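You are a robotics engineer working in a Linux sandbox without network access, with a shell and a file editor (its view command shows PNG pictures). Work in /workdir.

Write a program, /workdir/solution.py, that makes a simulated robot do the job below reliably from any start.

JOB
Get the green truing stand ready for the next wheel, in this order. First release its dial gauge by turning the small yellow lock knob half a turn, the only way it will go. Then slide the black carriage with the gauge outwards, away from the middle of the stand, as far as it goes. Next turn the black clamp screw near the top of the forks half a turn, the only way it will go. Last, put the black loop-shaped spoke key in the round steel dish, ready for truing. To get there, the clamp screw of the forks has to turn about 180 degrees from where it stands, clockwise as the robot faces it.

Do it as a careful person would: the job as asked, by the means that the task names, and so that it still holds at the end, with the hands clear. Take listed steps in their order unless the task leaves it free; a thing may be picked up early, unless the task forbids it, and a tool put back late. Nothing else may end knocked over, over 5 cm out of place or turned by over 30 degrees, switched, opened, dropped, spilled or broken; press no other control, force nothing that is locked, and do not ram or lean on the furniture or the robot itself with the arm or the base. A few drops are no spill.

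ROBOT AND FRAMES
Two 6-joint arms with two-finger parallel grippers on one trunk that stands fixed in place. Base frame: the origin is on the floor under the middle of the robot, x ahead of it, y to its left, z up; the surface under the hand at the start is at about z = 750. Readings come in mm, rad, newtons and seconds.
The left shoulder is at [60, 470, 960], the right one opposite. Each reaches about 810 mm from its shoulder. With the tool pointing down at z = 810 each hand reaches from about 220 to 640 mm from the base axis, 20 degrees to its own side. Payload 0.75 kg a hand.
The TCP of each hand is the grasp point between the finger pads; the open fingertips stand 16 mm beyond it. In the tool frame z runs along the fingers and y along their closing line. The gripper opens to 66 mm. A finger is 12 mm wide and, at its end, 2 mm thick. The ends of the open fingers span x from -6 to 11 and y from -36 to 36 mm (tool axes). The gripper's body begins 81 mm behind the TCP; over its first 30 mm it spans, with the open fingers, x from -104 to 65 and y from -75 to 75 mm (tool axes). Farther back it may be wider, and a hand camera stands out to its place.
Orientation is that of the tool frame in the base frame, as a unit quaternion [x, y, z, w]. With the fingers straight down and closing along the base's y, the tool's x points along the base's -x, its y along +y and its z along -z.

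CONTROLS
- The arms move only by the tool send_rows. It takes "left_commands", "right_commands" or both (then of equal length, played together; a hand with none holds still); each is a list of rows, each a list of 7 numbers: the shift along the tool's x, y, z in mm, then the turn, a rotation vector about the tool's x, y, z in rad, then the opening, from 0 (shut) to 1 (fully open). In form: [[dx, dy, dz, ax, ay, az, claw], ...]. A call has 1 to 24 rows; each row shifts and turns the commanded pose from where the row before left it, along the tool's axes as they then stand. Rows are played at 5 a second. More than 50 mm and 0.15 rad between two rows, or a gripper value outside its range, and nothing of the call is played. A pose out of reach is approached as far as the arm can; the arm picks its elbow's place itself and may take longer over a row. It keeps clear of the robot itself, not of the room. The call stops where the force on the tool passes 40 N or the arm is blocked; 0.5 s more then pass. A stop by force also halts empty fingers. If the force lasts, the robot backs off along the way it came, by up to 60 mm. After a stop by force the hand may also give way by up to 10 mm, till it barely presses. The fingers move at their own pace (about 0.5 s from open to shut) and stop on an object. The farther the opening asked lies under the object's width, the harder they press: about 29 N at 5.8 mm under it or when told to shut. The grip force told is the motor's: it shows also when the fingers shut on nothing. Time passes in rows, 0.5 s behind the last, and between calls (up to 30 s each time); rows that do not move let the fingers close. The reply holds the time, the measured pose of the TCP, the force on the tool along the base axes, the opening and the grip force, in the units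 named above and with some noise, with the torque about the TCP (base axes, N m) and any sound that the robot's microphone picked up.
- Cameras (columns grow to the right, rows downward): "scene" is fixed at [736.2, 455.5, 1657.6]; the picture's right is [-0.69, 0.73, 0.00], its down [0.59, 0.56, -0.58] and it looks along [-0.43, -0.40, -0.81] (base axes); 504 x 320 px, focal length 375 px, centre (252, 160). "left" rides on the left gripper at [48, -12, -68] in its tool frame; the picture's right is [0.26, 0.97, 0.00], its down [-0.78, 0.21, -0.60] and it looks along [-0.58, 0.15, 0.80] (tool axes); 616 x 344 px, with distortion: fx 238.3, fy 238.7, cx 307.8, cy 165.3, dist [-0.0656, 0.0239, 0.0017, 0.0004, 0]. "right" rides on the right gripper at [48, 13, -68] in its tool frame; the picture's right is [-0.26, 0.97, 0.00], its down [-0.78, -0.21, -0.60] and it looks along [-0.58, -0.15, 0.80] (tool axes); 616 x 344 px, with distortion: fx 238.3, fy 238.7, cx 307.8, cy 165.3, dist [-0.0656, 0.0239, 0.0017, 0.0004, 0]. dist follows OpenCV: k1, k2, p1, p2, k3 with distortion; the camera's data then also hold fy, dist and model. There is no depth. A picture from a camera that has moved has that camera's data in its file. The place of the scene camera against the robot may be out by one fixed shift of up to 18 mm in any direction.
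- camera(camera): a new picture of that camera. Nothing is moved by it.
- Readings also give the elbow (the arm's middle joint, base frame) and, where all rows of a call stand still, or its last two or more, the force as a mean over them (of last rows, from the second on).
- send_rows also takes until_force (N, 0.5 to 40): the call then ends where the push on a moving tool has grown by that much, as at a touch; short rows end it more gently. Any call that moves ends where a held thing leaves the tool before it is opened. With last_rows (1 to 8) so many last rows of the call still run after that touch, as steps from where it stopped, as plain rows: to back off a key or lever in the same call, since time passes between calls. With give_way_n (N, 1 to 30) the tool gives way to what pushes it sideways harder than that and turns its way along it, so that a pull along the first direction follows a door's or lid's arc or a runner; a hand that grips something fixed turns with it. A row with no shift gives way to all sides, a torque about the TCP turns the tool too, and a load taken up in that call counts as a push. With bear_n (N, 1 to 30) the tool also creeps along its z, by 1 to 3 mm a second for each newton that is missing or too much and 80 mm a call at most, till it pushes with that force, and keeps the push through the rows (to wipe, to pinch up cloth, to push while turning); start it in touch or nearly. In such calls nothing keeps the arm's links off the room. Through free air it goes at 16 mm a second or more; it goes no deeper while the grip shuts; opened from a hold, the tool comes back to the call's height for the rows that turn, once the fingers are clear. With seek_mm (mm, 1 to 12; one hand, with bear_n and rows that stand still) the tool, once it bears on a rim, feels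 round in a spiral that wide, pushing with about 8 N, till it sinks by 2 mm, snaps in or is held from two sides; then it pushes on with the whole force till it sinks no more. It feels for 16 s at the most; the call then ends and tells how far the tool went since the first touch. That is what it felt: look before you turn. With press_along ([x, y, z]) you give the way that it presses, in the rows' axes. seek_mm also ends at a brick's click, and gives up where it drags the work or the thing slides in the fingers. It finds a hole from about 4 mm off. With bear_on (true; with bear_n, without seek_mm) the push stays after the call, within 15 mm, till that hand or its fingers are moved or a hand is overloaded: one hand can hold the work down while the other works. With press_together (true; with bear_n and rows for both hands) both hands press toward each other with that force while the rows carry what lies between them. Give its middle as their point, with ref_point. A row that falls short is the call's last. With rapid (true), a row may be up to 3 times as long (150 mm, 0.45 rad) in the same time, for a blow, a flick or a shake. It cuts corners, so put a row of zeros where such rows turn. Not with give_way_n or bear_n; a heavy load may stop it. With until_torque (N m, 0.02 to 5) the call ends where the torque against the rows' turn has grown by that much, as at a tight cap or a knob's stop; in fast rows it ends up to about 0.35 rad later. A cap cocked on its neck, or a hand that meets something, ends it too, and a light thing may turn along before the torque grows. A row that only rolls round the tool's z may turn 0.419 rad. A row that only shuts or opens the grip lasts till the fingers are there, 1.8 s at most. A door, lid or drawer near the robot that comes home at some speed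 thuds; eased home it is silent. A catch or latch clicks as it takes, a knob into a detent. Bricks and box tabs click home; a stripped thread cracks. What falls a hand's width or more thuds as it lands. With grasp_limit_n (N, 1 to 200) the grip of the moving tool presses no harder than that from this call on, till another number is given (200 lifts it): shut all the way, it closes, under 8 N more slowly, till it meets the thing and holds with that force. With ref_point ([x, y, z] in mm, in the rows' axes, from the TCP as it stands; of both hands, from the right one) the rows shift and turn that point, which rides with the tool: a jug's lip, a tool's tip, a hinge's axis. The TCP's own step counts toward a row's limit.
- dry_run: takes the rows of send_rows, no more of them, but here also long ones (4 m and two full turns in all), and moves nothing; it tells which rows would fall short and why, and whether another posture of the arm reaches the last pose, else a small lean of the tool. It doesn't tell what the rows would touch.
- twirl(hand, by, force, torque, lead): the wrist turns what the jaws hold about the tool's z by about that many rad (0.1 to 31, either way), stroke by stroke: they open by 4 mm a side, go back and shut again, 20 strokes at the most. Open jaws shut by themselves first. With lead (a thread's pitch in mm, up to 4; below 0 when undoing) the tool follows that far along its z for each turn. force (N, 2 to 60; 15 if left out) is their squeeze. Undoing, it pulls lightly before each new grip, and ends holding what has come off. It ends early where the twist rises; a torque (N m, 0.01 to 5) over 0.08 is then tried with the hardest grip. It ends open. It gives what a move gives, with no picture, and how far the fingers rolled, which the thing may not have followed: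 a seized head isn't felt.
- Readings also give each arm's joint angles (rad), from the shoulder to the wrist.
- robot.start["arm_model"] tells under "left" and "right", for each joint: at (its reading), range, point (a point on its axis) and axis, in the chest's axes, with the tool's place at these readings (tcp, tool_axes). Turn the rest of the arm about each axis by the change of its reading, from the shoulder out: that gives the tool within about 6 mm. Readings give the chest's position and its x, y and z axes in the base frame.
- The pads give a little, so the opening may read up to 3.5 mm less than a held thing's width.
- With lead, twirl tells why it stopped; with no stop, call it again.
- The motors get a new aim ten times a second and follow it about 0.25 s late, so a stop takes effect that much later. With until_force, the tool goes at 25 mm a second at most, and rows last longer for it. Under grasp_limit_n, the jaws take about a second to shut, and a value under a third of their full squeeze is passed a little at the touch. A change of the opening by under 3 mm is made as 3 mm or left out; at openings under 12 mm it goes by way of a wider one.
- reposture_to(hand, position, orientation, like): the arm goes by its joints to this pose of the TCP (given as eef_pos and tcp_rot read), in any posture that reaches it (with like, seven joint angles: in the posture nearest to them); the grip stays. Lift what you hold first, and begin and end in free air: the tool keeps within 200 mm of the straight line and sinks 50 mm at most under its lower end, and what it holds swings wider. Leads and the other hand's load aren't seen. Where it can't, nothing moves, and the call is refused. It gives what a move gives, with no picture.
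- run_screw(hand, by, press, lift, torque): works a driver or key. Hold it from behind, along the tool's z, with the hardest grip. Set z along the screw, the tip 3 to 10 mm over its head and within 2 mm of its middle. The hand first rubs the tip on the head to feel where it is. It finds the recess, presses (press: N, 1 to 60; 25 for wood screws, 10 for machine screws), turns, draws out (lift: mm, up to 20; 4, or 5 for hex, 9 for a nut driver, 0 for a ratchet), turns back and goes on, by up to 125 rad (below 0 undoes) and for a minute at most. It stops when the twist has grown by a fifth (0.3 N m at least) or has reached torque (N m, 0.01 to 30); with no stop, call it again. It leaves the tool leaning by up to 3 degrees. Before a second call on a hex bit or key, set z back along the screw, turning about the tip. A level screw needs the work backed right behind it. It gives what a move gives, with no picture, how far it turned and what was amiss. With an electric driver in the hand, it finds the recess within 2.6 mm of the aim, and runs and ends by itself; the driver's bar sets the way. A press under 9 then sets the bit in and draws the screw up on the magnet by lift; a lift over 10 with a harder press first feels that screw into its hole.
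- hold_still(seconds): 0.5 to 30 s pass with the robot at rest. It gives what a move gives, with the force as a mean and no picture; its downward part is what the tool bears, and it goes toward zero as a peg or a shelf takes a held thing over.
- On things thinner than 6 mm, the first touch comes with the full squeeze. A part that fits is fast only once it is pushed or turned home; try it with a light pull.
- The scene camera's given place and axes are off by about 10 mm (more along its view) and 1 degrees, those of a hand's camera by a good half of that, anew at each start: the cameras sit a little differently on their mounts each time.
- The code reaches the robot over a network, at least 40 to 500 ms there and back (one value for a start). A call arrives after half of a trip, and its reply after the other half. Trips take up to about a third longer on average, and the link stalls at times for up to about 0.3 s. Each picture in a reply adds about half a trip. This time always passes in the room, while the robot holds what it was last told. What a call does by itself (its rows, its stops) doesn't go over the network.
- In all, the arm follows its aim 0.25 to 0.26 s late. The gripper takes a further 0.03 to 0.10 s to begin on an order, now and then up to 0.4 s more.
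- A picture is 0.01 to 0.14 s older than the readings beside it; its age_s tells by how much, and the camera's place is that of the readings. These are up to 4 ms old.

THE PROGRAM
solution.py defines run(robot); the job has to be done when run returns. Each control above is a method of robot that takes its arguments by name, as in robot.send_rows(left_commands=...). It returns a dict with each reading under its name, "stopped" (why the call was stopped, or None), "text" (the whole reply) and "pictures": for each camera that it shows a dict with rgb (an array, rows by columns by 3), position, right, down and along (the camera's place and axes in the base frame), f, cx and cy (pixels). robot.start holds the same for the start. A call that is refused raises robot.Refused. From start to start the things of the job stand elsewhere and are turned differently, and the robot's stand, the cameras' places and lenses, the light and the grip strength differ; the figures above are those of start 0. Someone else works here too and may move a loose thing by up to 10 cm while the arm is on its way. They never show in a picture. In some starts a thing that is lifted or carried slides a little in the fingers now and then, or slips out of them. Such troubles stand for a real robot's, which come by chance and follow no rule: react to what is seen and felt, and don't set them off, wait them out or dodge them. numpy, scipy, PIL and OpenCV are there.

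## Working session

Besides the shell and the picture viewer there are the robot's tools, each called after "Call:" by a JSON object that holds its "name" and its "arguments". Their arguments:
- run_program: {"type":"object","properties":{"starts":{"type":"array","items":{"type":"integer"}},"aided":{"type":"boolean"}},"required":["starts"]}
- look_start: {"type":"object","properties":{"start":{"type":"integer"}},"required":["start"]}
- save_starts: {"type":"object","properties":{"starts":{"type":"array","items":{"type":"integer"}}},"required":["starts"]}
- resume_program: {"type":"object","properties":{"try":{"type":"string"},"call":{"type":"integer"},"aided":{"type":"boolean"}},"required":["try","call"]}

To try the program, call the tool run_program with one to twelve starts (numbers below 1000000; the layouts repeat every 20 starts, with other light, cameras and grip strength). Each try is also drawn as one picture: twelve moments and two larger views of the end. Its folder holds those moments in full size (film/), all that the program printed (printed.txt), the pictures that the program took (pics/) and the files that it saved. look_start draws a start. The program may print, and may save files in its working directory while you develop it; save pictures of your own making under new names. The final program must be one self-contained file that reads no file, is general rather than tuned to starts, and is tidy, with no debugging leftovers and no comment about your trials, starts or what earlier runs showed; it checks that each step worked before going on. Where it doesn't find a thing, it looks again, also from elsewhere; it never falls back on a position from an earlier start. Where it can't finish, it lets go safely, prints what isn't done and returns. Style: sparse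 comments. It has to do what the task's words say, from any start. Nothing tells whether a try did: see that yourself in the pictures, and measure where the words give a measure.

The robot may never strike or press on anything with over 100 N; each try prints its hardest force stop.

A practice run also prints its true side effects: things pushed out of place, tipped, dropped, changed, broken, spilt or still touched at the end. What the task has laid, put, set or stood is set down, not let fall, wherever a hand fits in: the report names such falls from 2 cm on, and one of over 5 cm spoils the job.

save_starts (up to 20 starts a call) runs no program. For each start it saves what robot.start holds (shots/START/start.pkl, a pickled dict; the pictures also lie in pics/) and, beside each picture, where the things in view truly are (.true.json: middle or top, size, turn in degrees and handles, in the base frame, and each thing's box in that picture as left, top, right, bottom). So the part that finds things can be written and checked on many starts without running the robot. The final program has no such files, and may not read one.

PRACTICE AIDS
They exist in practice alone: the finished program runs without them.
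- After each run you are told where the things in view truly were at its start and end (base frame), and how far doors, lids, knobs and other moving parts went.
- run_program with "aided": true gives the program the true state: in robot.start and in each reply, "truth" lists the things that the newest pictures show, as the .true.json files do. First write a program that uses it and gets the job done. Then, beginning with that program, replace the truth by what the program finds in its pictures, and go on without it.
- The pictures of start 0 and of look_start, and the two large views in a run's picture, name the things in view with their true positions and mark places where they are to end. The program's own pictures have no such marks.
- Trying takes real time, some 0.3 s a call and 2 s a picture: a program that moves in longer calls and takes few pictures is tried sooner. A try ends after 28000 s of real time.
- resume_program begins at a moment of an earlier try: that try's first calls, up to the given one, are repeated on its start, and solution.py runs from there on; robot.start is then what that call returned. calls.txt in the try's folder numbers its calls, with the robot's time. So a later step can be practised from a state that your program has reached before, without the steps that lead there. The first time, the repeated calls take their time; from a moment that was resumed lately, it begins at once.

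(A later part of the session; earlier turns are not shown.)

```bash
cd /workdir && cat src/kin.py src/cam.py src/fit.py src/hand.py
```

```text
from functools import cache

import numpy as np
from scipy.spatial.transform import Rotation as Rot


X, Y, Z = np.eye(3)


def unit(v):
    v = np.asarray(v, float)
    return v / np.linalg.norm(v)


def rot(v):
    return Rot.from_rotvec(np.asarray(v, float)).as_matrix()


def rotvec(R):
    return Rot.from_matrix(R).as_rotvec()


def frame(z, y):
    z = unit(z)
    y = unit(np.asarray(y, float) - np.dot(y, z) * z)
    return np.column_stack([np.cross(y, z), y, z])


def gap(a, b):
    """The shift and turn that lead from pose a to pose b."""
    return np.r_[b[0] - a[0], rotvec(b[1] @ a[1].T)]


def damped_inverse(J):
    weight = np.array([1, 1, 1, 200, 200, 200.0])
    J = J * weight[:, None]
    return J.T @ np.linalg.inv(J @ J.T + 25 * np.eye(6)) * weight


class Chain:
    def __init__(self, start, hand):
        m = start["arm_model"][hand]
        self.at = np.array(m["at"], float)
        self.range = np.array(m["range"], float)
        C = np.array(start["chest axes"], float).T
        o = np.array(start["chest position"], float)
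        self.point = np.array(m["point"], float) @ C.T + o
        self.axis = np.array(m["axis"], float) @ C.T
        self.tcp = C @ np.array(m["tcp"], float) + o
        self.R = Rot.from_matrix(C @ np.array(m["tool_axes"], float).T).as_matrix()
        self.live = [i for i in range(7) if np.linalg.norm(self.axis[i]) > 0.5]

    def fk(self, q):
        R, t = np.eye(3), np.zeros(3)
        pts, axes = [], []
        for i in self.live:
            a = unit(self.axis[i])
            pts.append(R @ self.point[i] + t)
            axes.append(R @ a)
            Ri = rot(a * (q[i] - self.at[i]))
            t = t + R @ (self.point[i] - Ri @ self.point[i])
            R = R @ Ri
        return R @ self.tcp + t, R @ self.R, np.array(pts), np.array(axes)

    def jacobian(self, q):
        p, _, pts, axes = self.fk(q)
        return np.vstack([np.cross(axes, p - pts).T, axes.T])

    def ik(self, p, R, q0):
        q = np.array(q0, float)
        for _ in range(80):
            pc, Rc, pts, axes = self.fk(q)
            e = np.r_[p - pc, 200 * rotvec(R @ Rc.T)]
            if np.linalg.norm(e) < 0.05:
                break
            J = np.vstack([np.cross(axes, pc - pts).T, 200 * axes.T])
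            dq = J.T @ np.linalg.solve(J @ J.T + 25 * np.eye(6), e)
            q[self.live] += dq * min(1, 0.3 / np.abs(dq).max())
            q = np.clip(q, self.range[:, 0], self.range[:, 1])
        return q, np.linalg.norm(e)
import cv2
from scipy import ndimage


class View:
    """A picture with its camera; R and t (columns: right, down, along) may be refined."""

    def __init__(self, pic):
        self.rgb = np.asarray(pic["rgb"])
        self.h, self.w = self.rgb.shape[:2]
        self.t = np.array(pic["position"], float)
        self.R = Rot.from_matrix(np.column_stack([pic["right"], pic["down"], pic["along"]])).as_matrix()
        self.f = np.array([pic["f"], pic.get("fy", pic["f"])], float)
        self.c = np.array([pic["cx"], pic["cy"]], float)
        self.dist = np.array(pic.get("dist", np.zeros(5)), float)
        self.smooth = cv2.GaussianBlur(self.rgb.astype(np.float32), (0, 0), 0.8)
        self.covered = None
        self.maps = {}

    def bend(self, x, y):
        k1, k2, p1, p2, k3 = self.dist
        r2 = np.minimum(x * x + y * y, 4.0)
        s = 1 + r2 * (k1 + r2 * (k2 + r2 * k3))
        return np.stack([x * s + 2 * p1 * x * y + p2 * (r2 + 2 * x * x),
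                         y * s + p1 * (r2 + 2 * y * y) + 2 * p2 * x * y], -1)

    def project(self, P, R=None, t=None):
        Q = (np.asarray(P, float) - (self.t if t is None else t)) @ (self.R if R is None else R)
        z = np.maximum(Q[..., 2], 1.0)
        return self.bend(Q[..., 0] / z, Q[..., 1] / z) * self.f + self.c

    def rays(self, uv):
        goal = (np.asarray(uv, float) - self.c) / self.f
        xy = goal.copy()
        for _ in range(12):
            xy += goal - self.bend(xy[..., 0], xy[..., 1])
        return np.concatenate([xy, np.ones(xy.shape[:-1] + (1,))], -1) @ self.R.T

    def on_level(self, uv, z):
        d = self.rays(uv)
        return self.t + d * ((z - self.t[2]) / np.minimum(d[..., 2], -1e-3))[..., None]

    def inside(self, uv, margin=0):
        return ((uv[..., 0] >= margin) & (uv[..., 0] <= self.w - 1 - margin)
                & (uv[..., 1] >= margin) & (uv[..., 1] <= self.h - 1 - margin))

    def sample(self, uv):
        m = uv.astype(np.float32)
        return cv2.remap(self.smooth, m[..., 0], m[..., 1], cv2.INTER_LINEAR, borderMode=cv2.BORDER_REPLICATE)

    def edge_map(self, cue, direction):
        """At half size: the nearness of an edge whose normal points in one of 16 directions."""
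        if (cue, direction) not in self.maps:
            n = np.array([np.cos(direction * np.pi / 8), np.sin(direction * np.pi / 8)])
            uv = np.stack(np.meshgrid(np.arange(0, self.w, 2), np.arange(0, self.h, 2)), -1)
            side = np.array([-n[1], n[0]])
            across = contrast(np.array(cue), self.sample(uv - 1.3 * n), self.sample(uv + 1.3 * n))
            along = contrast(np.array(PLAIN), self.sample(uv - 1.3 * side), self.sample(uv + 1.3 * side))
            edge = np.clip((across - 1.5 * along - 0.2) / 2, 0, 1).astype(np.float32)
            self.maps[cue, direction] = cv2.GaussianBlur(cv2.dilate(edge, np.ones((3, 3))), (0, 0), 0.8)
        return self.maps[cue, direction]
class Solid:
    """A convex body between two parallel polygons, grown by a radius; `cue` names its outline's contrast."""

    def __init__(self, cue, bottom, top, radius=0.0):
        self.cue, self.radius = cue, radius
        a, b = np.array(bottom, float), np.array(top, float)
        n = len(a)
        self.corners = np.vstack([a, b])
        self.centre = self.corners.mean(0)
        i = np.arange(n)
        j = (i + 1) % n
        cap = np.cross(a[1] - a[0], a[2] - a[1])
        normals = np.vstack([np.cross(a[j] - a, b - a), cap, cap])
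        anchors = np.vstack([a, a[0], b[0]])
        normals *= np.sign(((anchors - self.centre) * normals).sum(1))[:, None]
        self.normals = normals / np.linalg.norm(normals, axis=1)[:, None]
        self.offsets = (self.normals * anchors).sum(1)
        self.edges = np.vstack([np.c_[i, j, i, np.full(n, n)], np.c_[i + n, j + n, i, np.full(n, n + 1)],
                                np.c_[j, j + n, i, j]])

    def across(self, axis):
        """Drops the edges that run along an axis, as they tell little of a turn about it or a slide along it."""
        run = self.corners[self.edges[:, 0]] - self.corners[self.edges[:, 1]]
        self.edges = self.edges[np.abs(run @ axis) < 0.9 * np.linalg.norm(run, axis=1)]
        return self

    def outline(self, eye):
        front = self.normals @ eye > self.offsets
        return self.edges[front[self.edges[:, 2]] != front[self.edges[:, 3]], :2]

    def hides(self, P, eye, margin=0.0):
        den = (eye - P) @ self.normals.T
        s = (self.offsets + 0.7 * self.radius + margin - P @ self.normals.T) / np.where(np.abs(den) < 1e-9, 1e-9, den)
        enter = np.where(den < 0, s, -np.inf).max(1)
        leave = np.where(den >= 0, s, np.inf).min(1)
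        return (leave > np.maximum(enter, 0.001)) & (enter < 1)


SQUARE = np.array([(-1, -1), (1, -1), (1, 1), (-1, 1)])


def prism(cue, polygon, half, centre, axes, radius=0.0):
    flat = np.c_[polygon, np.zeros(len(polygon))] @ axes.T + centre
    return Solid(cue, flat - half * axes[:, 2], flat + half * axes[:, 2], radius)


def box(cue, xs, ys, zs, turn=(0, 0, 0), radius=0.0):
    span = np.array([xs, ys, zs], float)
    half = np.abs(span[:, 1] - span[:, 0]) / 2 - radius
    return prism(cue, half[:2] * SQUARE, half[2], span.mean(1), rot(turn), radius)


def rod(cue, centre, axis, radius, half, sides=16):
    a = (np.arange(sides) + 0.5) * 2 * np.pi / sides
    return prism(cue, radius * np.c_[np.cos(a), np.sin(a)], half, centre, frame(axis, np.roll(axis, 1)))


def tube(cue, a, b, radius):
    solid = prism(cue, 0.05 * SQUARE, np.linalg.norm(b - a) / 2, (a + b) / 2, frame(b - a, Z), radius)
    solid.edges = solid.edges[-4:]
    return solid


class Outline:
    """Points on the visible outlines of solids, as seen from the camera pose (R, t)."""

    def __init__(self, view, solids, R, t, step=4.0, margin=3):
        rows = []
        for k, s in enumerate(solids):
            if s.cue is None:
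                continue
            for a, b in s.outline(t):
                length = np.linalg.norm(s.corners[b] - s.corners[a])
                reach = np.linalg.norm((s.corners[a] + s.corners[b]) / 2 - t)
                n = int(np.clip(length * view.f[0] / reach / step, 1, 160 / step))
                trim = min(max(1.2 - s.radius, 0) / length, 0.3)
                rows += [(k, a, b, trim + (1 - 2 * trim) * (m + 0.5) / n) for m in range(n)]
        self.index, self.eye = np.array(rows).reshape(-1, 4), t
        P, T = self.points(solids)
        which = self.index[:, 0].astype(int)
        uv = view.project(P, R, t)
        keep = view.inside(uv, margin) & ((P - t) @ R[:, 2] > 0.45 * np.linalg.norm(P - t, axis=1))
        for k, s in enumerate(solids):
            keep &= ~(s.hides(P, t, 2.0 if s.cue is None else -0.05) & (which != k))
        if view.covered is not None:
            px = np.clip(uv, 0, [view.w - 1, view.h - 1]).astype(int)
            keep &= ~view.covered[px[:, 1], px[:, 0]]
        self.index, self.which, self.P, self.uv = self.index[keep], which[keep], P[keep], uv[keep]
        d = view.project(self.P + 0.01 * T[keep], R, t) - self.uv
        n = np.c_[d[:, 1], -d[:, 0]] / (np.linalg.norm(d, axis=1)[:, None] + 1e-12)
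        inward = self.P + 0.02 * (np.array([s.centre for s in solids])[self.which] - self.P)
        self.n = n * np.sign(((self.uv - view.project(inward, R, t)) * n).sum(1))[:, None]
        self.cue = np.array([s.cue or 0 for s in solids])[self.which]

    def points(self, solids):
        which = self.index[:, 0].astype(int)
        first = np.cumsum([0] + [len(s.corners) for s in solids])[which]
        corners = np.vstack([s.corners for s in solids])
        A, B = (corners[first + self.index[:, c].astype(int)] for c in (1, 2))
        out = np.cross(B - A, A - self.eye)
        out *= np.sign((out * (A - np.array([s.centre for s in solids])[which])).sum(1))[:, None]
        out *= (np.array([s.radius for s in solids])[which] / (np.linalg.norm(out, axis=1) + 1e-9))[:, None]
        return A + (B - A) * self.index[:, 3:] + out, B - A


PLAIN, GREEN, YELLOW, BRIGHT, DARK = range(1, 6)


def contrast(cue, inner, outer):
    """Strength of the step from inner to outer colours; about 1 is a faint but clear edge."""
    a, b = inner.mean(-1) + 20, outer.mean(-1) + 20
    light = (a - b) / np.sqrt(50 * (a + b))
    hue = (inner + 20) / a[..., None] - (outer + 20) / b[..., None]
    hue = hue * np.sqrt((a + b) / 200)[..., None]
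    plain = np.sqrt(light ** 2 + 2 * (hue ** 2).sum(-1))
    green = 1.5 * (hue[..., 1] - hue[..., 0])
    yellow = hue[..., 0] - hue[..., 2]
    return np.select([cue == GREEN, cue == YELLOW, cue == BRIGHT, cue == DARK],
                     [green, yellow, light, np.where(light < 0.01, plain, plain / 3)], plain) / 0.04


def find_edges(view, line, reach):
    """Offset along each normal to the best edge within reach (px), and the trust in it."""
    s = np.arange(-reach - 1.5, reach + 1.6, 0.5)
    side = np.c_[-line.n[:, 1], line.n[:, 0]][:, None]
    uv = line.uv[:, None] + line.n[:, None] * s[None, :, None]
    c = sum(view.sample(uv + side * o) for o in (-1.2, 0, 1.2)) / 3
    G = contrast(line.cue[:, None], c[:, :-4], c[:, 4:])
    s = s[3:-3]
    mid = G[:, 1:-1]
    peaks = mid * ((mid >= G[:, 2:]) & (mid > G[:, :-2]))
    k = (np.sqrt(np.clip(peaks, 0, 9)) * np.exp(-(s / (reach + 0.5)) ** 2)).argmax(1)
    i = np.arange(len(k))
    a, b, c = G[i, k], G[i, k + 1], G[i, k + 2]
    return s[k] + 0.25 * np.clip((a - c) / (a - 2 * b + c - 1e-9), -1, 1), np.clip(peaks[i, k] - 0.6, 0, 1)


def support(view, line):
    """For each outline point, how well it sits on an edge (0 to 1)."""
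    if not len(line.uv):
        return np.zeros(0)
    d, w = find_edges(view, line, 2)
    return w * np.exp(-0.5 * (d / 0.9) ** 2)


class PoseFit:
    """Fits a camera pose to the outlines of solids, from a guess with errors about a pivot."""

    def __init__(self, view, solids, R, t, pivot, sigma_turn, sigma_shift):
        self.view, self.solids, self.R0, self.t0, self.pivot = view, solids, R, t, pivot
        self.sigma = np.r_[np.radians(sigma_turn) * np.ones(3), sigma_shift * np.ones(3)]
        self.rng = np.random.default_rng(0)

    def pose(self, x):
        x = x * self.sigma
        turn = rot(x[:3])
        return turn @ self.R0, self.pivot + turn @ (self.t0 - self.pivot) + x[3:]

    def project(self, P, x):
        return self.view.project(P, *self.pose(x))

    def jacobian(self, P, x):
        uv = self.project(P, x)
        return uv, np.stack([(self.project(P, x + 0.01 * e) - uv) / 0.01 for e in np.eye(6)], -1)

    def refine(self, x, reaches, step=4.0):
        for reach in reaches:
            line = Outline(self.view, self.solids, *self.pose(x), step)
            if len(line.uv) < 8:
                break
            d, trust = find_edges(self.view, line, reach)
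            J = np.einsum("na,nak->nk", line.n, self.jacobian(line.P, x)[1])
            dx = np.zeros(6)
            for scale in np.array([2, 1, 0.7, 0.5]) * max(reach / 2.5, 1):
                w = 0.3 * trust / (1 + ((d - J @ dx) / scale) ** 2) ** 2 / max(reach / 2.5, 1) ** 2
                dx = np.linalg.solve((J.T * w) @ J + np.eye(6), (J.T * w) @ d - x)
            x = x + dx
        return x

    def score(self, x):
        s = support(self.view, Outline(self.view, self.solids, *self.pose(x)))
        return s.sum() / (len(s) + 20)

    def candidates(self, draws, keep):
        """Slides the outline over the picture, for several poses drawn from the guess's errors."""
        view = self.view
        line = Outline(view, self.solids, self.R0, self.t0, 7.0)
        if len(line.uv) < 8:
            return []
        J = self.jacobian(line.P, np.zeros(6))[1].mean(0)
        spread = J @ J.T
        gain = J.T @ np.linalg.inv(spread)
        r = int(np.clip(1.6 * np.sqrt(spread.diagonal().max()), 3, 44))
        bins = np.round(np.arctan2(line.n[:, 1], line.n[:, 0]) * 8 / np.pi).astype(int) % 16
        kinds, layer = np.unique(line.cue * 16 + bins, return_inverse=True)
        pad = r + 20
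        maps = np.stack([np.pad(view.edge_map(k // 16, k % 16), pad, constant_values=0.3) for k in kinds])
        windows = np.lib.stride_tricks.sliding_window_view(maps, (2 * r + 1, 2 * r + 1), (1, 2))
        shifts = 2.0 * np.stack(np.meshgrid(np.arange(-r, r + 1), np.arange(-r, r + 1)), -1)
        cost = 0.008 * ((shifts @ gain.T) ** 2).sum(-1)
        found = []
        for k in range(draws):
            x = self.rng.normal(size=6) * (k > 0)
            x -= gain @ (J @ x)
            at = np.round(self.project(line.P, x) / 2).astype(int) + pad - r
            at = np.clip(at, 0, np.array(windows.shape[2:0:-1]) - 1)
            fit = windows[layer, at[:, 1], at[:, 0]].mean(0) - cost - 0.004 * x @ x
            best = np.unravel_index(fit.argmax(), fit.shape)
            found.append((fit[best], x + gain @ shifts[best]))
        return [x for _, x in sorted(found, key=lambda f: -f[0])[:keep]]

    def neighbours(self, x, count):
        """Poses around x whose outlines lie within a few pixels of its own."""
        line = Outline(self.view, self.solids, *self.pose(x), 7.0)
        if len(line.uv) < 8:
            return []
        J = np.einsum("na,nak->nk", line.n, self.jacobian(line.P, x)[1])
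        return list(self.rng.multivariate_normal(x, np.linalg.inv(J.T @ J / len(J) / 4 + np.eye(6)), count))

    def best_of(self, starts):
        tries = [self.refine(x, (6, 4, 3), 7.0) for x in starts]
        return max(tries, key=lambda x: self.score(x) - 0.003 * x @ x)

    def solve(self, draws=100, keep=6, rounds=1):
        x = self.best_of([np.zeros(6)] + self.candidates(draws, keep))
        for _ in range(rounds):
            x = self.best_of([x] + self.neighbours(x, 8))
        x = self.refine(x, (3, 2, 2))
        return (*self.pose(x), self.score(x))


def best_setting(view, shape, settings, play=1.0):
    """The setting of a moving part whose outline fits a located view best, and how well it does."""
    def score(setting):
        fit = PoseFit(view, shape(setting), view.R, view.t, view.t, 0.01, play)
        return fit.score(fit.refine(np.zeros(6), (4, 2), 2.0))

    step = settings[1] - settings[0]
    coarse = max(settings, key=score)
    fine = coarse + step * np.linspace(-1.2, 1.2, 9)
    scores = np.array([score(s) for s in fine])
    weight = np.exp((scores - scores.max()) / 0.02)
    return weight @ fine / weight.sum(), scores.max()
OPEN = 66.0
TIP_Z = 15.0


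def fingers(width, back=34.0):
    """The wedge-shaped ends of both fingers, in the tool frame."""
    def section(side, d):
        x0, x1 = -2.0 - 0.36 * d, 7.8 + 0.2 * d
        y0, y1 = width / 2 + 0.1 * d, width / 2 + 1.85 + 0.436 * d
        return [(x, side * y, TIP_Z - d) for x, y in ((x0, y0), (x1, y0), (x1, y1), (x0, y1))]
    return [Solid(DARK, section(side, back), section(side, 0)) for side in (-1, 1)]


def finger_mask(view, width, R, t):
    """The pixels that the fingers cover, for a camera at (R, t) in the tool frame."""
    uv = np.stack(np.meshgrid(np.arange(0, view.w, 4), np.arange(0, view.h, 4)), -1) + 1.5
    far = t + 300 * view.rays(uv.reshape(-1, 2)) @ view.R @ R.T
    hit = np.any([f.hides(far, t, 0.8) for f in fingers(width, 90)], 0).reshape(uv.shape[:2])
    return np.kron(hit, np.ones((4, 4), bool))[:view.h, :view.w]


def lattice(*spans):
    axes = [np.linspace(low, high, int((high - low) / 12) + 2) for low, high in spans]
    return np.stack(np.meshgrid(*axes), -1).reshape(-1, 3)


def hull(width, mount):
    """Points of the fingers, the gripper's body and its camera, in the tool frame."""
    blades = [(x, side * (width / 2 + 1.85 + 0.436 * d), TIP_Z - d)
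              for d in range(0, 97, 8) for side in (-1, 1) for x in (-2 - 0.3 * d, 3, 7.8 + 0.2 * d)]
    camera = mount[1] + lattice((-10, 10), (-10, 10), (-10, 10)) @ mount[0].T
    return np.vstack([blades, camera, lattice((-32, 32), (-75, 75), (-130, -81)),
                      lattice((-104, -32), (-22, 22), (-130, -81))])
```

```bash
cd /workdir && cat src/stand.py src/find.py
```

```text
BENCH = 750.0

# The stand's shape in its own frame: origin on the bench under the plate's middle, the carriage
# sliding outwards along -x, the lock knob pointing along +y.
KNOB = np.array([-69.0, 123.4, 31.0])
WING = np.array([-107.5, -35.0, 190.0])
TRAVEL = 40.0
PLATE = np.array([139.2, 153.4])


def paddle(turn=0.0, slide=0.0):
    x = KNOB[0] - slide
    return box(YELLOW, (x - 11.9, x + 11.9), (116.1, 131), (27.6, 34.4), Y * turn, 1.5)


def carriage(slide=0.0):
    x = KNOB[0] - slide
    return [box(PLAIN, (x - 16.6, x + 16.6), (67, 103.8), (21, 36.2), radius=2.2),
            rod(PLAIN, (x, 110, 31), Y, 3.8, 6), rod(PLAIN, (x, 85.3, 62), Z, 4.9, 26),
            rod(PLAIN, (x, 85.3, 113), Y, 26.9, 8.5, 32)]


def wing(turn=0.0):
    return box(PLAIN, (-115.6, -99.4), (-38.1, -31.9), (174.2, 205.8), X * turn)


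@cache
def framework():
    solids = [box(GREEN, (-PLATE[0], PLATE[0]), (-PLATE[1], PLATE[1]), (11, 12.4)),
              box(BRIGHT, (36.1, 127.2), (120.8, 145.1), (12.4, 12.6)),
              box(PLAIN, (-135.1, -34.5), (72.5, 99.5), (12.4, 20.1)),
              box(PLAIN, (-84.1, -65.4), (-54.1, -15.9), (19, 204.1)),
              box(PLAIN, (64.4, 82.3), (-54.1, -15.9), (19, 204.4)),
              box(PLAIN, (-115.8, -64.7), (-61.9, -8.1), (12.4, 19))]
    for xs, low in (((-65.4, -59.2), 150), ((56.8, 64), 165)):
        solids.append(box(PLAIN, xs, (-56.3, -13.7), (low, 228.7)))
        for side in (-1, 1):
            horn = ((5.2, 228.7), (21.3, 228.7), (21.3, 257.2), (17.9, 257.2), (5.2, 237.6))
            solids.append(Solid(PLAIN, *[[(x, -35 + side * y, z) for y, z in horn] for x in xs]))
    for side in (-1, 1):
        solids.append(rod(PLAIN, (-88.7, -35 + side * 12.7, 172), X, 2.9, 4.7, 12))
        solids.append(rod(PLAIN, (-101, -35 + side * 17.9, 20), Z, 5.5, 0.8, 12))
    return solids


class Thing:
    """Something that rests on the bench, with a frame of its own."""

    def __init__(self, origin, yaw, score=1.0):
        self.score = score
        self.put(origin, yaw)

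    def put(self, origin, yaw):
        self.origin, self.yaw, self.axes = np.array([origin[0], origin[1], BENCH]), yaw, rot(Z * yaw)

    def to_base(self, p, R):
        return self.origin + self.axes @ p, self.axes @ R

    def to_own(self, p, R):
        return self.axes.T @ (p - self.origin), self.axes.T @ R


class Stand(Thing):
    knob = slide = screw = 0.0
    screw_goal = None

    def solids(self, without=()):
        parts = {"knob": [paddle(self.knob, self.slide)], "carriage": carriage(self.slide), "screw": [wing(self.screw)]}
        return framework() + [s for name, part in parts.items() if name not in without for s in part]

    def hides(self, place, eye):
        """Whether a place on the bench lies under or behind the stand."""
        place, eye = (np.array([place, eye]) - self.origin) @ self.axes
        return any(s.hides(place[None] + 4 * Z, eye, 3.0)[0] for s in self.solids())

    def clearance(self, points):
        own = (points - self.origin) @ self.axes
        return min((own @ s.normals.T - s.offsets).max(1).min() - s.radius for s in self.solids())


# The middle line of the spoke key's loop; its steel nose points along +x.
LOOP = np.array([(15.2, 4.3, 0), (-0.7, 18.9, 0), (-23.9, 17.9, 0), (-27.2, 0, 0),
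                 (-23.9, -17.9, 0), (-0.7, -18.9, 0), (15.2, -4.3, 0)]) + 3.4 * Z
DISH_RADIUS, DISH_HEIGHT = 74.0, 42.0


class Key(Thing):
    name = "spoke key"

    def solids(self):
        return [tube(DARK, a, b, 3.2) for a, b in zip(LOOP, LOOP[1:])] + [box(PLAIN, (13.5, 23.2), (-7, 7), (0.5, 11.4))]


class Dish(Thing):
    name = "steel dish"

    def solids(self):
        return [rod(GREEN, (0, 0, DISH_HEIGHT - 0.5), Z, DISH_RADIUS, 0.5, 48)]

    def clearance(self, points):
        own = points - self.origin
        height = np.clip(own[:, 2], 0, DISH_HEIGHT)
        wall = DISH_RADIUS - 0.3 * (DISH_HEIGHT - height)
        return np.hypot(np.linalg.norm(own[:, :2], axis=1) - wall, own[:, 2] - height).min() - 1
class Plan:
    """A view redrawn as seen from above, on a level plane; rows run along x and columns along y."""

    def __init__(self, view, height, centre, reach, step):
        self.step, self.maps = step, {}
        self.places = self.offsets(reach) + [centre[0], centre[1], BENCH + height]
        uv = view.project(self.places)
        offset = self.places - view.t
        self.seen = view.inside(uv, 1) & (offset @ view.R[:, 2] > 0.5 * np.linalg.norm(offset, axis=-1))
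        if view.covered is not None:
            px = np.clip(uv, 0, [view.w - 1, view.h - 1]).astype(int)
            self.seen &= ~view.covered[px[..., 1], px[..., 0]]
        self.rgb = view.sample(uv) + 12

    def offsets(self, reach):
        a = np.arange(-int(reach / self.step), int(reach / self.step) + 1) * self.step
        return np.stack(np.meshgrid(a, a, [0], indexing="ij"), -1)[:, :, 0]

    def beside(self, values, offset, outside=0.0):
        """The values that lie at an offset from each place."""
        M = np.array([[1, 0, -offset[1] / self.step], [0, 1, -offset[0] / self.step]])
        return cv2.warpAffine(values.astype(np.float32), M, values.shape[::-1], borderValue=outside)

    def mean_over(self, values, area):
        return cv2.filter2D(values, -1, area / area.sum(), borderType=cv2.BORDER_CONSTANT)

    def trace(self, strength, points, normals):
        """For each place of a flat outline, the mean strength(normal) over its points."""
        total = 0
        for point, normal in zip(points, normals):
            k = int(round(np.arctan2(normal[1], normal[0]) * 12 / np.pi)) % 24
            if k not in self.maps:
                n = rot(Z * k * np.pi / 12)[:2, 0]
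                seen = (self.beside(self.seen, 6 * n) > 0.9) & (self.beside(self.seen, -6 * n) > 0.9)
                self.maps[k] = np.where(seen, strength(n), 0.3)
            total = total + self.beside(self.maps[k], point, 0.3)
        return total / len(points)

    def peaks(self, score, apart, count):
        top = (score == ndimage.maximum_filter(score, int(2 * apart / self.step))) & self.seen
        at = np.argwhere(top)[np.argsort(-score[top])[:count]]
        return [tuple(k) for k in at]


def fit_thing(view, thing, sigma_turn, sigma_shift):
    """Moves a thing to where a view shows it. Returns the camera's pose with the bench level, and the fit."""
    t, R = thing.to_own(view.t, view.R)
    R, t, score = PoseFit(view, thing.solids(), R, t, np.zeros(3), sigma_turn, sigma_shift).solve()
    turn = view.R @ R.T
    yaw = np.arctan2(turn[1, 0] - turn[0, 1], turn[0, 0] + turn[1, 1])
    thing.put(view.t - rot(Z * yaw) @ t, yaw)
    return (*thing.to_base(t, R), score)


def stand_in(view):
    """The stand as one view shows it, or None."""
    plan = Plan(view, 12, (480, 0), 500, 5.0)
    red, green, blue = np.moveaxis(plan.rgb, -1, 0)
    vote = np.clip((green / red - 0.92) / 0.15, -1, 1) * plan.seen
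    guesses = []
    for yaw in np.radians(np.arange(-40, 41, 5)):
        beyond = (np.abs(plan.offsets(260) @ rot(Z * yaw))[..., :2] - PLATE).max(-1)
        fit = plan.mean_over(vote, beyond < 0) - 0.7 * plan.mean_over(vote, np.abs(beyond - 15) < 15)
        guesses.append((fit.max(), yaw, plan.places.reshape(-1, 3)[fit.argmax()]))
    for _, yaw, centre in sorted(guesses, key=lambda g: -g[0])[:6]:
        stand = Stand(centre, yaw)
        if fit_thing(view, stand, 2.5, 10.0)[2] > 0.55:
            return stand
    return None


def keys_in(view, centre, reach, level=0.0):
    """Dark grey loops of the key's shape around a centre, the likeliest first."""
    plan = Plan(view, level + 3.5, centre, reach, 2.0 if reach > 130 else 1.2)
    # Shadows keep the bench's red tint, so they stand out less than the key in this mix.
    light = np.log(plan.rgb[..., 0]) - 0.5 * np.log(plan.rgb[..., 2])

    def ridge(n):
        depth = np.minimum(plan.beside(light, 6 * n), plan.beside(light, -6 * n)) - light
        return np.tanh(np.maximum(depth, -0.05) / 0.2)

    runs = np.diff(LOOP, axis=0)
    points = np.array([a + share * run for a, run in zip(LOOP, runs) for share in (0.1, 0.5, 0.9)])
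    normals = np.repeat(np.cross(runs, Z), 3, 0)
    yaws = np.radians(np.arange(0, 360, 7.5))
    fits = np.array([plan.trace(ridge, points @ rot(Z * a).T, normals @ rot(Z * a).T) for a in yaws])
    score = fits.max(0)
    return [Key(plan.places[at], yaws[fits[(slice(None), *at)].argmax()], score[at]) for at in plan.peaks(score, 30, 4)]


def dishes_in(view, centre, reach):
    """Round steel-coloured rims of the dish's size around a centre, the likeliest first."""
    plan = Plan(view, DISH_HEIGHT, centre, reach + 90, 3.0)
    warmth = cv2.GaussianBlur(np.log(plan.rgb[..., 0] / plan.rgb[..., 2]), (0, 0), 0.7)

    def rim(n):
        step = plan.beside(warmth, 7 * n) - plan.beside(warmth, -7 * n)
        return cv2.dilate(np.clip(step / 0.2, -0.3, 1), np.ones((3, 3)))

    normals = np.array([rot(Z * a)[:, 0] for a in np.arange(48) * np.pi / 24])
    score = cv2.GaussianBlur(plan.trace(rim, DISH_RADIUS * normals, normals), (0, 0), 1.0)
    return [Dish(plan.places[at], 0.0, score[at]) for at in plan.peaks(score, 60, 3)]
```

```bash
cd /workdir && cat src/arm.py src/devlog.py
```

```text
# How far each joint's command must lead it, backwards and forwards, before it moves (rad).
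DEAD_BAND = np.array([(-2, 2), (-31, 7), (-3, 5), (-2, 2), (-3, 1), (-2, 2)]) / 1000

PARKING = np.array([290.0, 320.0, 1070.0])
# Beyond this stretch the elbow is so straight that its friction reads as a large force.
EASY_STRETCH = 560.0


class Failed(Exception):
    pass


class Hand:
    """One arm. Poses are true ones: the readings plus the error that the camera has shown."""

    def __init__(self, robot, name):
        self.robot, self.name = robot, name
        self.chain = Chain(robot.start, name)
        self.take(robot.start)
        self.aim = self.read
        self.claw = 1.0
        self.shift, self.twist = np.zeros(3), np.eye(3)
        self.shoulder, self.home = self.chain.point[1], self.joints
        self.mount = self.find_mount(View(robot.start["pictures"][name]))

    def take(self, reply):
        self.read = (np.array(reply[self.name + "_eef_pos"], float),
                     Rot.from_quat(reply[self.name + "_tcp_rot"]).as_matrix())
        self.joints = np.array(reply[self.name + "_joint angles"], float)
        self.width = float(reply[self.name + "_gripper_width"])
        self.force = np.array(reply[self.name + "_ft_force"], float)
        self.moment = np.array(reply[self.name + "_moment"], float)
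        self.reply = reply

    @property
    def pose(self):
        return self.read[0] + self.shift, self.twist @ self.read[1]

    def as_read(self, p, R):
        return p - self.shift, self.twist.T @ R

    def play(self, aims, width=None, step=25.0, turn=0.12, rest=0, **options):
        """Moves the commanded pose through aims, given as readings. Returns why it stopped, if it did."""
        if width is not None:
            self.claw = float(np.clip(width / OPEN, 0, 1))
        rows = []
        p, R = self.aim
        for p1, R1 in aims:
            w = rotvec(R.T @ R1)
            n = max(1, int(np.ceil(max(np.linalg.norm(p1 - p) / step, np.linalg.norm(w) / turn))))
            for k in range(n):
                rows.append([*(rot(w * k / n).T @ R.T @ (p1 - p) / n), *(w / n), self.claw])
            p, R = p1, R1
        rows += [[0, 0, 0, 0, 0, 0, self.claw]] * rest
        self.aim = p, R
        for k in range(0, len(rows), 24):
            commands = {self.name + "_commands": np.array(rows[k:k + 24], float).tolist()}
            self.take(self.robot.send_rows(**commands, **options))
            trace(self, len(rows))  # DEV
            if self.reply["stopped"]:
                log(self.name, 'STOP', self.reply["stopped"], self.force)  # DEV
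                self.aim = self.read
                return self.reply["stopped"]
        return None

    def move(self, *poses, **options):
        if self.play([self.as_read(*pose) for pose in poses], **options):
            raise Failed(f"the {self.name} arm was stopped on its way")

    def grip(self, width):
        self.play([self.aim], width, rest=2)

    def stretch(self, p, R):
        """How far the wrist lies from the shoulder at a pose of the tool."""
        return np.linalg.norm(p - 200 * R[:, 2] - self.shoulder)

    def strained(self):
        """Whether the tool meets real resistance; the elbow's friction reads as a force along the arm."""
        along = unit(self.read[0] - 200 * self.read[1][:, 2] - self.shoulder)
        return np.linalg.norm(np.cross(self.force, along)) > 25 or np.linalg.norm(self.force) > 37.5

    def place_of(self, point):
        p, R = self.pose
        return p + R @ point

    def steer(self, point, target, R, held=False, **options):
        """One step that brings a point of the tool to a target, aiming each joint past its friction.

        A held tool starts afresh from where it is, so that no side load builds up."""
        arm = self.pose[1] @ point
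        miss = np.r_[target - self.place_of(point), rotvec(R @ self.pose[1].T)]
        J = self.chain.jacobian(self.joints)
        lag = before = damped_inverse(J) @ gap(self.read, self.aim)
        weight = np.r_[np.ones(3), np.full(3, 80.0 if held else 35.0)]

        def solve(damping):
            q = self.joints.copy()
            for _ in range(4):
                J, moved = self.chain.jacobian(q), gap(self.chain.fk(self.joints), self.chain.fk(q))
                lever = rot(moved[3:]) @ arm
                moved[:3] += lever - arm
                B = np.vstack([J[:3] + np.cross(J[3:].T, lever).T, J[3:]]) * weight[:, None]
                pull = B.T @ (weight * (miss - moved)) - damping * (q - self.joints)[self.chain.live]
                q[self.chain.live] += np.linalg.solve(B.T @ B + np.diag(damping), pull)
            return (q - self.joints)[self.chain.live]

        need = solve(np.array([30, 30, 30, 30, 30, 9.0]))
        if -0.012 < need[1] < 0.004:
            need = solve(np.array([30, 1e8, 30, 30, 30, 9.0]))
        low, high = DEAD_BAND.T
        if held:
            lag = np.clip(lag, low, high)
        lag = np.where(need > 0.0015, np.maximum(lag, high), np.where(need < -0.0015, np.minimum(lag, low), lag))
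        if abs(need[1]) <= 0.0015:
            lag[1] = np.clip(lag[1], -0.012, 0.002)
        aims = []
        for change in (lag, lag + need) if abs(lag[1] - before[1]) > 0.008 else (lag + need,):
            q = self.joints.copy()
            q[self.chain.live] += change
            step = gap(self.chain.fk(self.joints), self.chain.fk(q))
            aims.append((self.read[0] + step[:3], rot(step[3:]) @ self.read[1]))
        self.note = dict(need=need, lag=lag, held=held, miss=miss, two=len(aims))  # DEV
        return self.play(aims, step=8.0, turn=0.05, rest=1, **options)

    def settle(self, point, target, R, tol=0.8):
        """Steers until the point is at the target, asking a little less of each further step."""
        for slack in np.arange(1, 3.2, 0.3):
            if (np.linalg.norm(target - self.place_of(point)) < tol * slack
                    and np.linalg.norm(rotvec(R @ self.pose[1].T)) < 0.07):
                return True
            if self.steer(point, target, R):
                break
        return False

    def relax(self):
        self.steer(np.zeros(3), *self.pose, held=True)

    def back_out(self, distance):
        p, R = self.pose
        self.steer(np.zeros(3), p - distance * R[:, 2], R)

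    def withdraw(self):
        """Lets go, backs out along the fingers, rises and parks in front of the shoulder."""
        p, R = self.pose
        if p[2] < PARKING[2] - 40:
            self.relax()
            self.grip(self.width + 6)
            p = p - 60 * R[:, 2]
            self.play([self.as_read(p, R), self.as_read([*p[:2], PARKING[2]], R)])
        goal = self.chain.ik(PARKING * [1, np.sign(self.shoulder[1]), 1], frame(-Z, Y), self.home)[0]
        path = [self.chain.fk(q)[:2] for q in np.linspace(self.joints, goal, 9)[1:]]
        self.play([(np.maximum(p, [-np.inf, -np.inf, PARKING[2]]), R) for p, R in path], OPEN, step=35.0, turn=0.14)
        self.shift, self.twist = np.zeros(3), np.eye(3)

    def find_mount(self, view):
        """Finds the camera's true place on the hand from the outlines of the fingers."""
        p, R = self.read
        R, t = R.T @ view.R, R.T @ (view.t - p)
        *found, score = PoseFit(view, fingers(self.width), R, t, t, 0.5, 4.0).solve(40, 3)
        log(self.name, 'mount %.2f' % score, found[1], t)  # DEV
        return found if score > 0.3 else (R, t)

    def look(self):
        reply = self.robot.camera(camera=self.name)
        TRUTH.update({t['name']: t for t in (reply.get('truth') or [])})  # DEV
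        view = View(reply["pictures"][self.name])
        p, R = self.pose
        view.R, view.t = R @ self.mount[0], p + R @ self.mount[1]
        view.covered = finger_mask(view, self.width, *self.mount)
        return view

    def correct(self, t, R):
        """Takes the camera to be truly at this pose."""
        R = R @ self.mount[0].T
        self.shift, self.twist = t - R @ self.mount[1] - self.read[0], R @ self.read[1].T
import pickle, traceback
FIRST = 0
LAST = 4
RESUMED = False
DEBUG = False
TRUTH = {}
VIEWS = []
np.set_printoptions(precision=1, suppress=True, linewidth=220)


def log(*a, end='\n'):
    with open('log.txt', 'a') as f:
        print(*a, file=f, end=end)


def true():
    t = lambda n: TRUTH.get(n, {}).get('now', np.nan)
    return 180 - t('lock knob of the gauge'), t('gauge carriage'), t('clamp screw of the forks')


def keep(tag, v, **more):
    VIEWS.append(dict(tag=tag, rgb=v.rgb, R=v.R, t=v.t, f=v.f, c=v.c, dist=v.dist, covered=v.covered, true=true(), truth=dict(TRUTH), **more))
    with open('views.pkl', 'ab') as f:
        pickle.dump(VIEWS.pop(), f)


def state(h):
    return 'lag', np.round(h.aim[0] - h.read[0]).astype(int), 'F', np.round(h.force).astype(int), '%.0f' % np.linalg.norm(h.force), 'w', h.width


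def trace(h, rows):
    with open('trace.pkl', 'ab') as f:
        pickle.dump(dict(hand=h.name, aim=h.aim, read=h.read, q=h.joints, t=h.reply['time_s'], F=h.force, w=h.width, rows=rows,
                         band=getattr(h, 'band', DEAD_BAND).copy(), note=h.__dict__.pop('note', None)), f)
```

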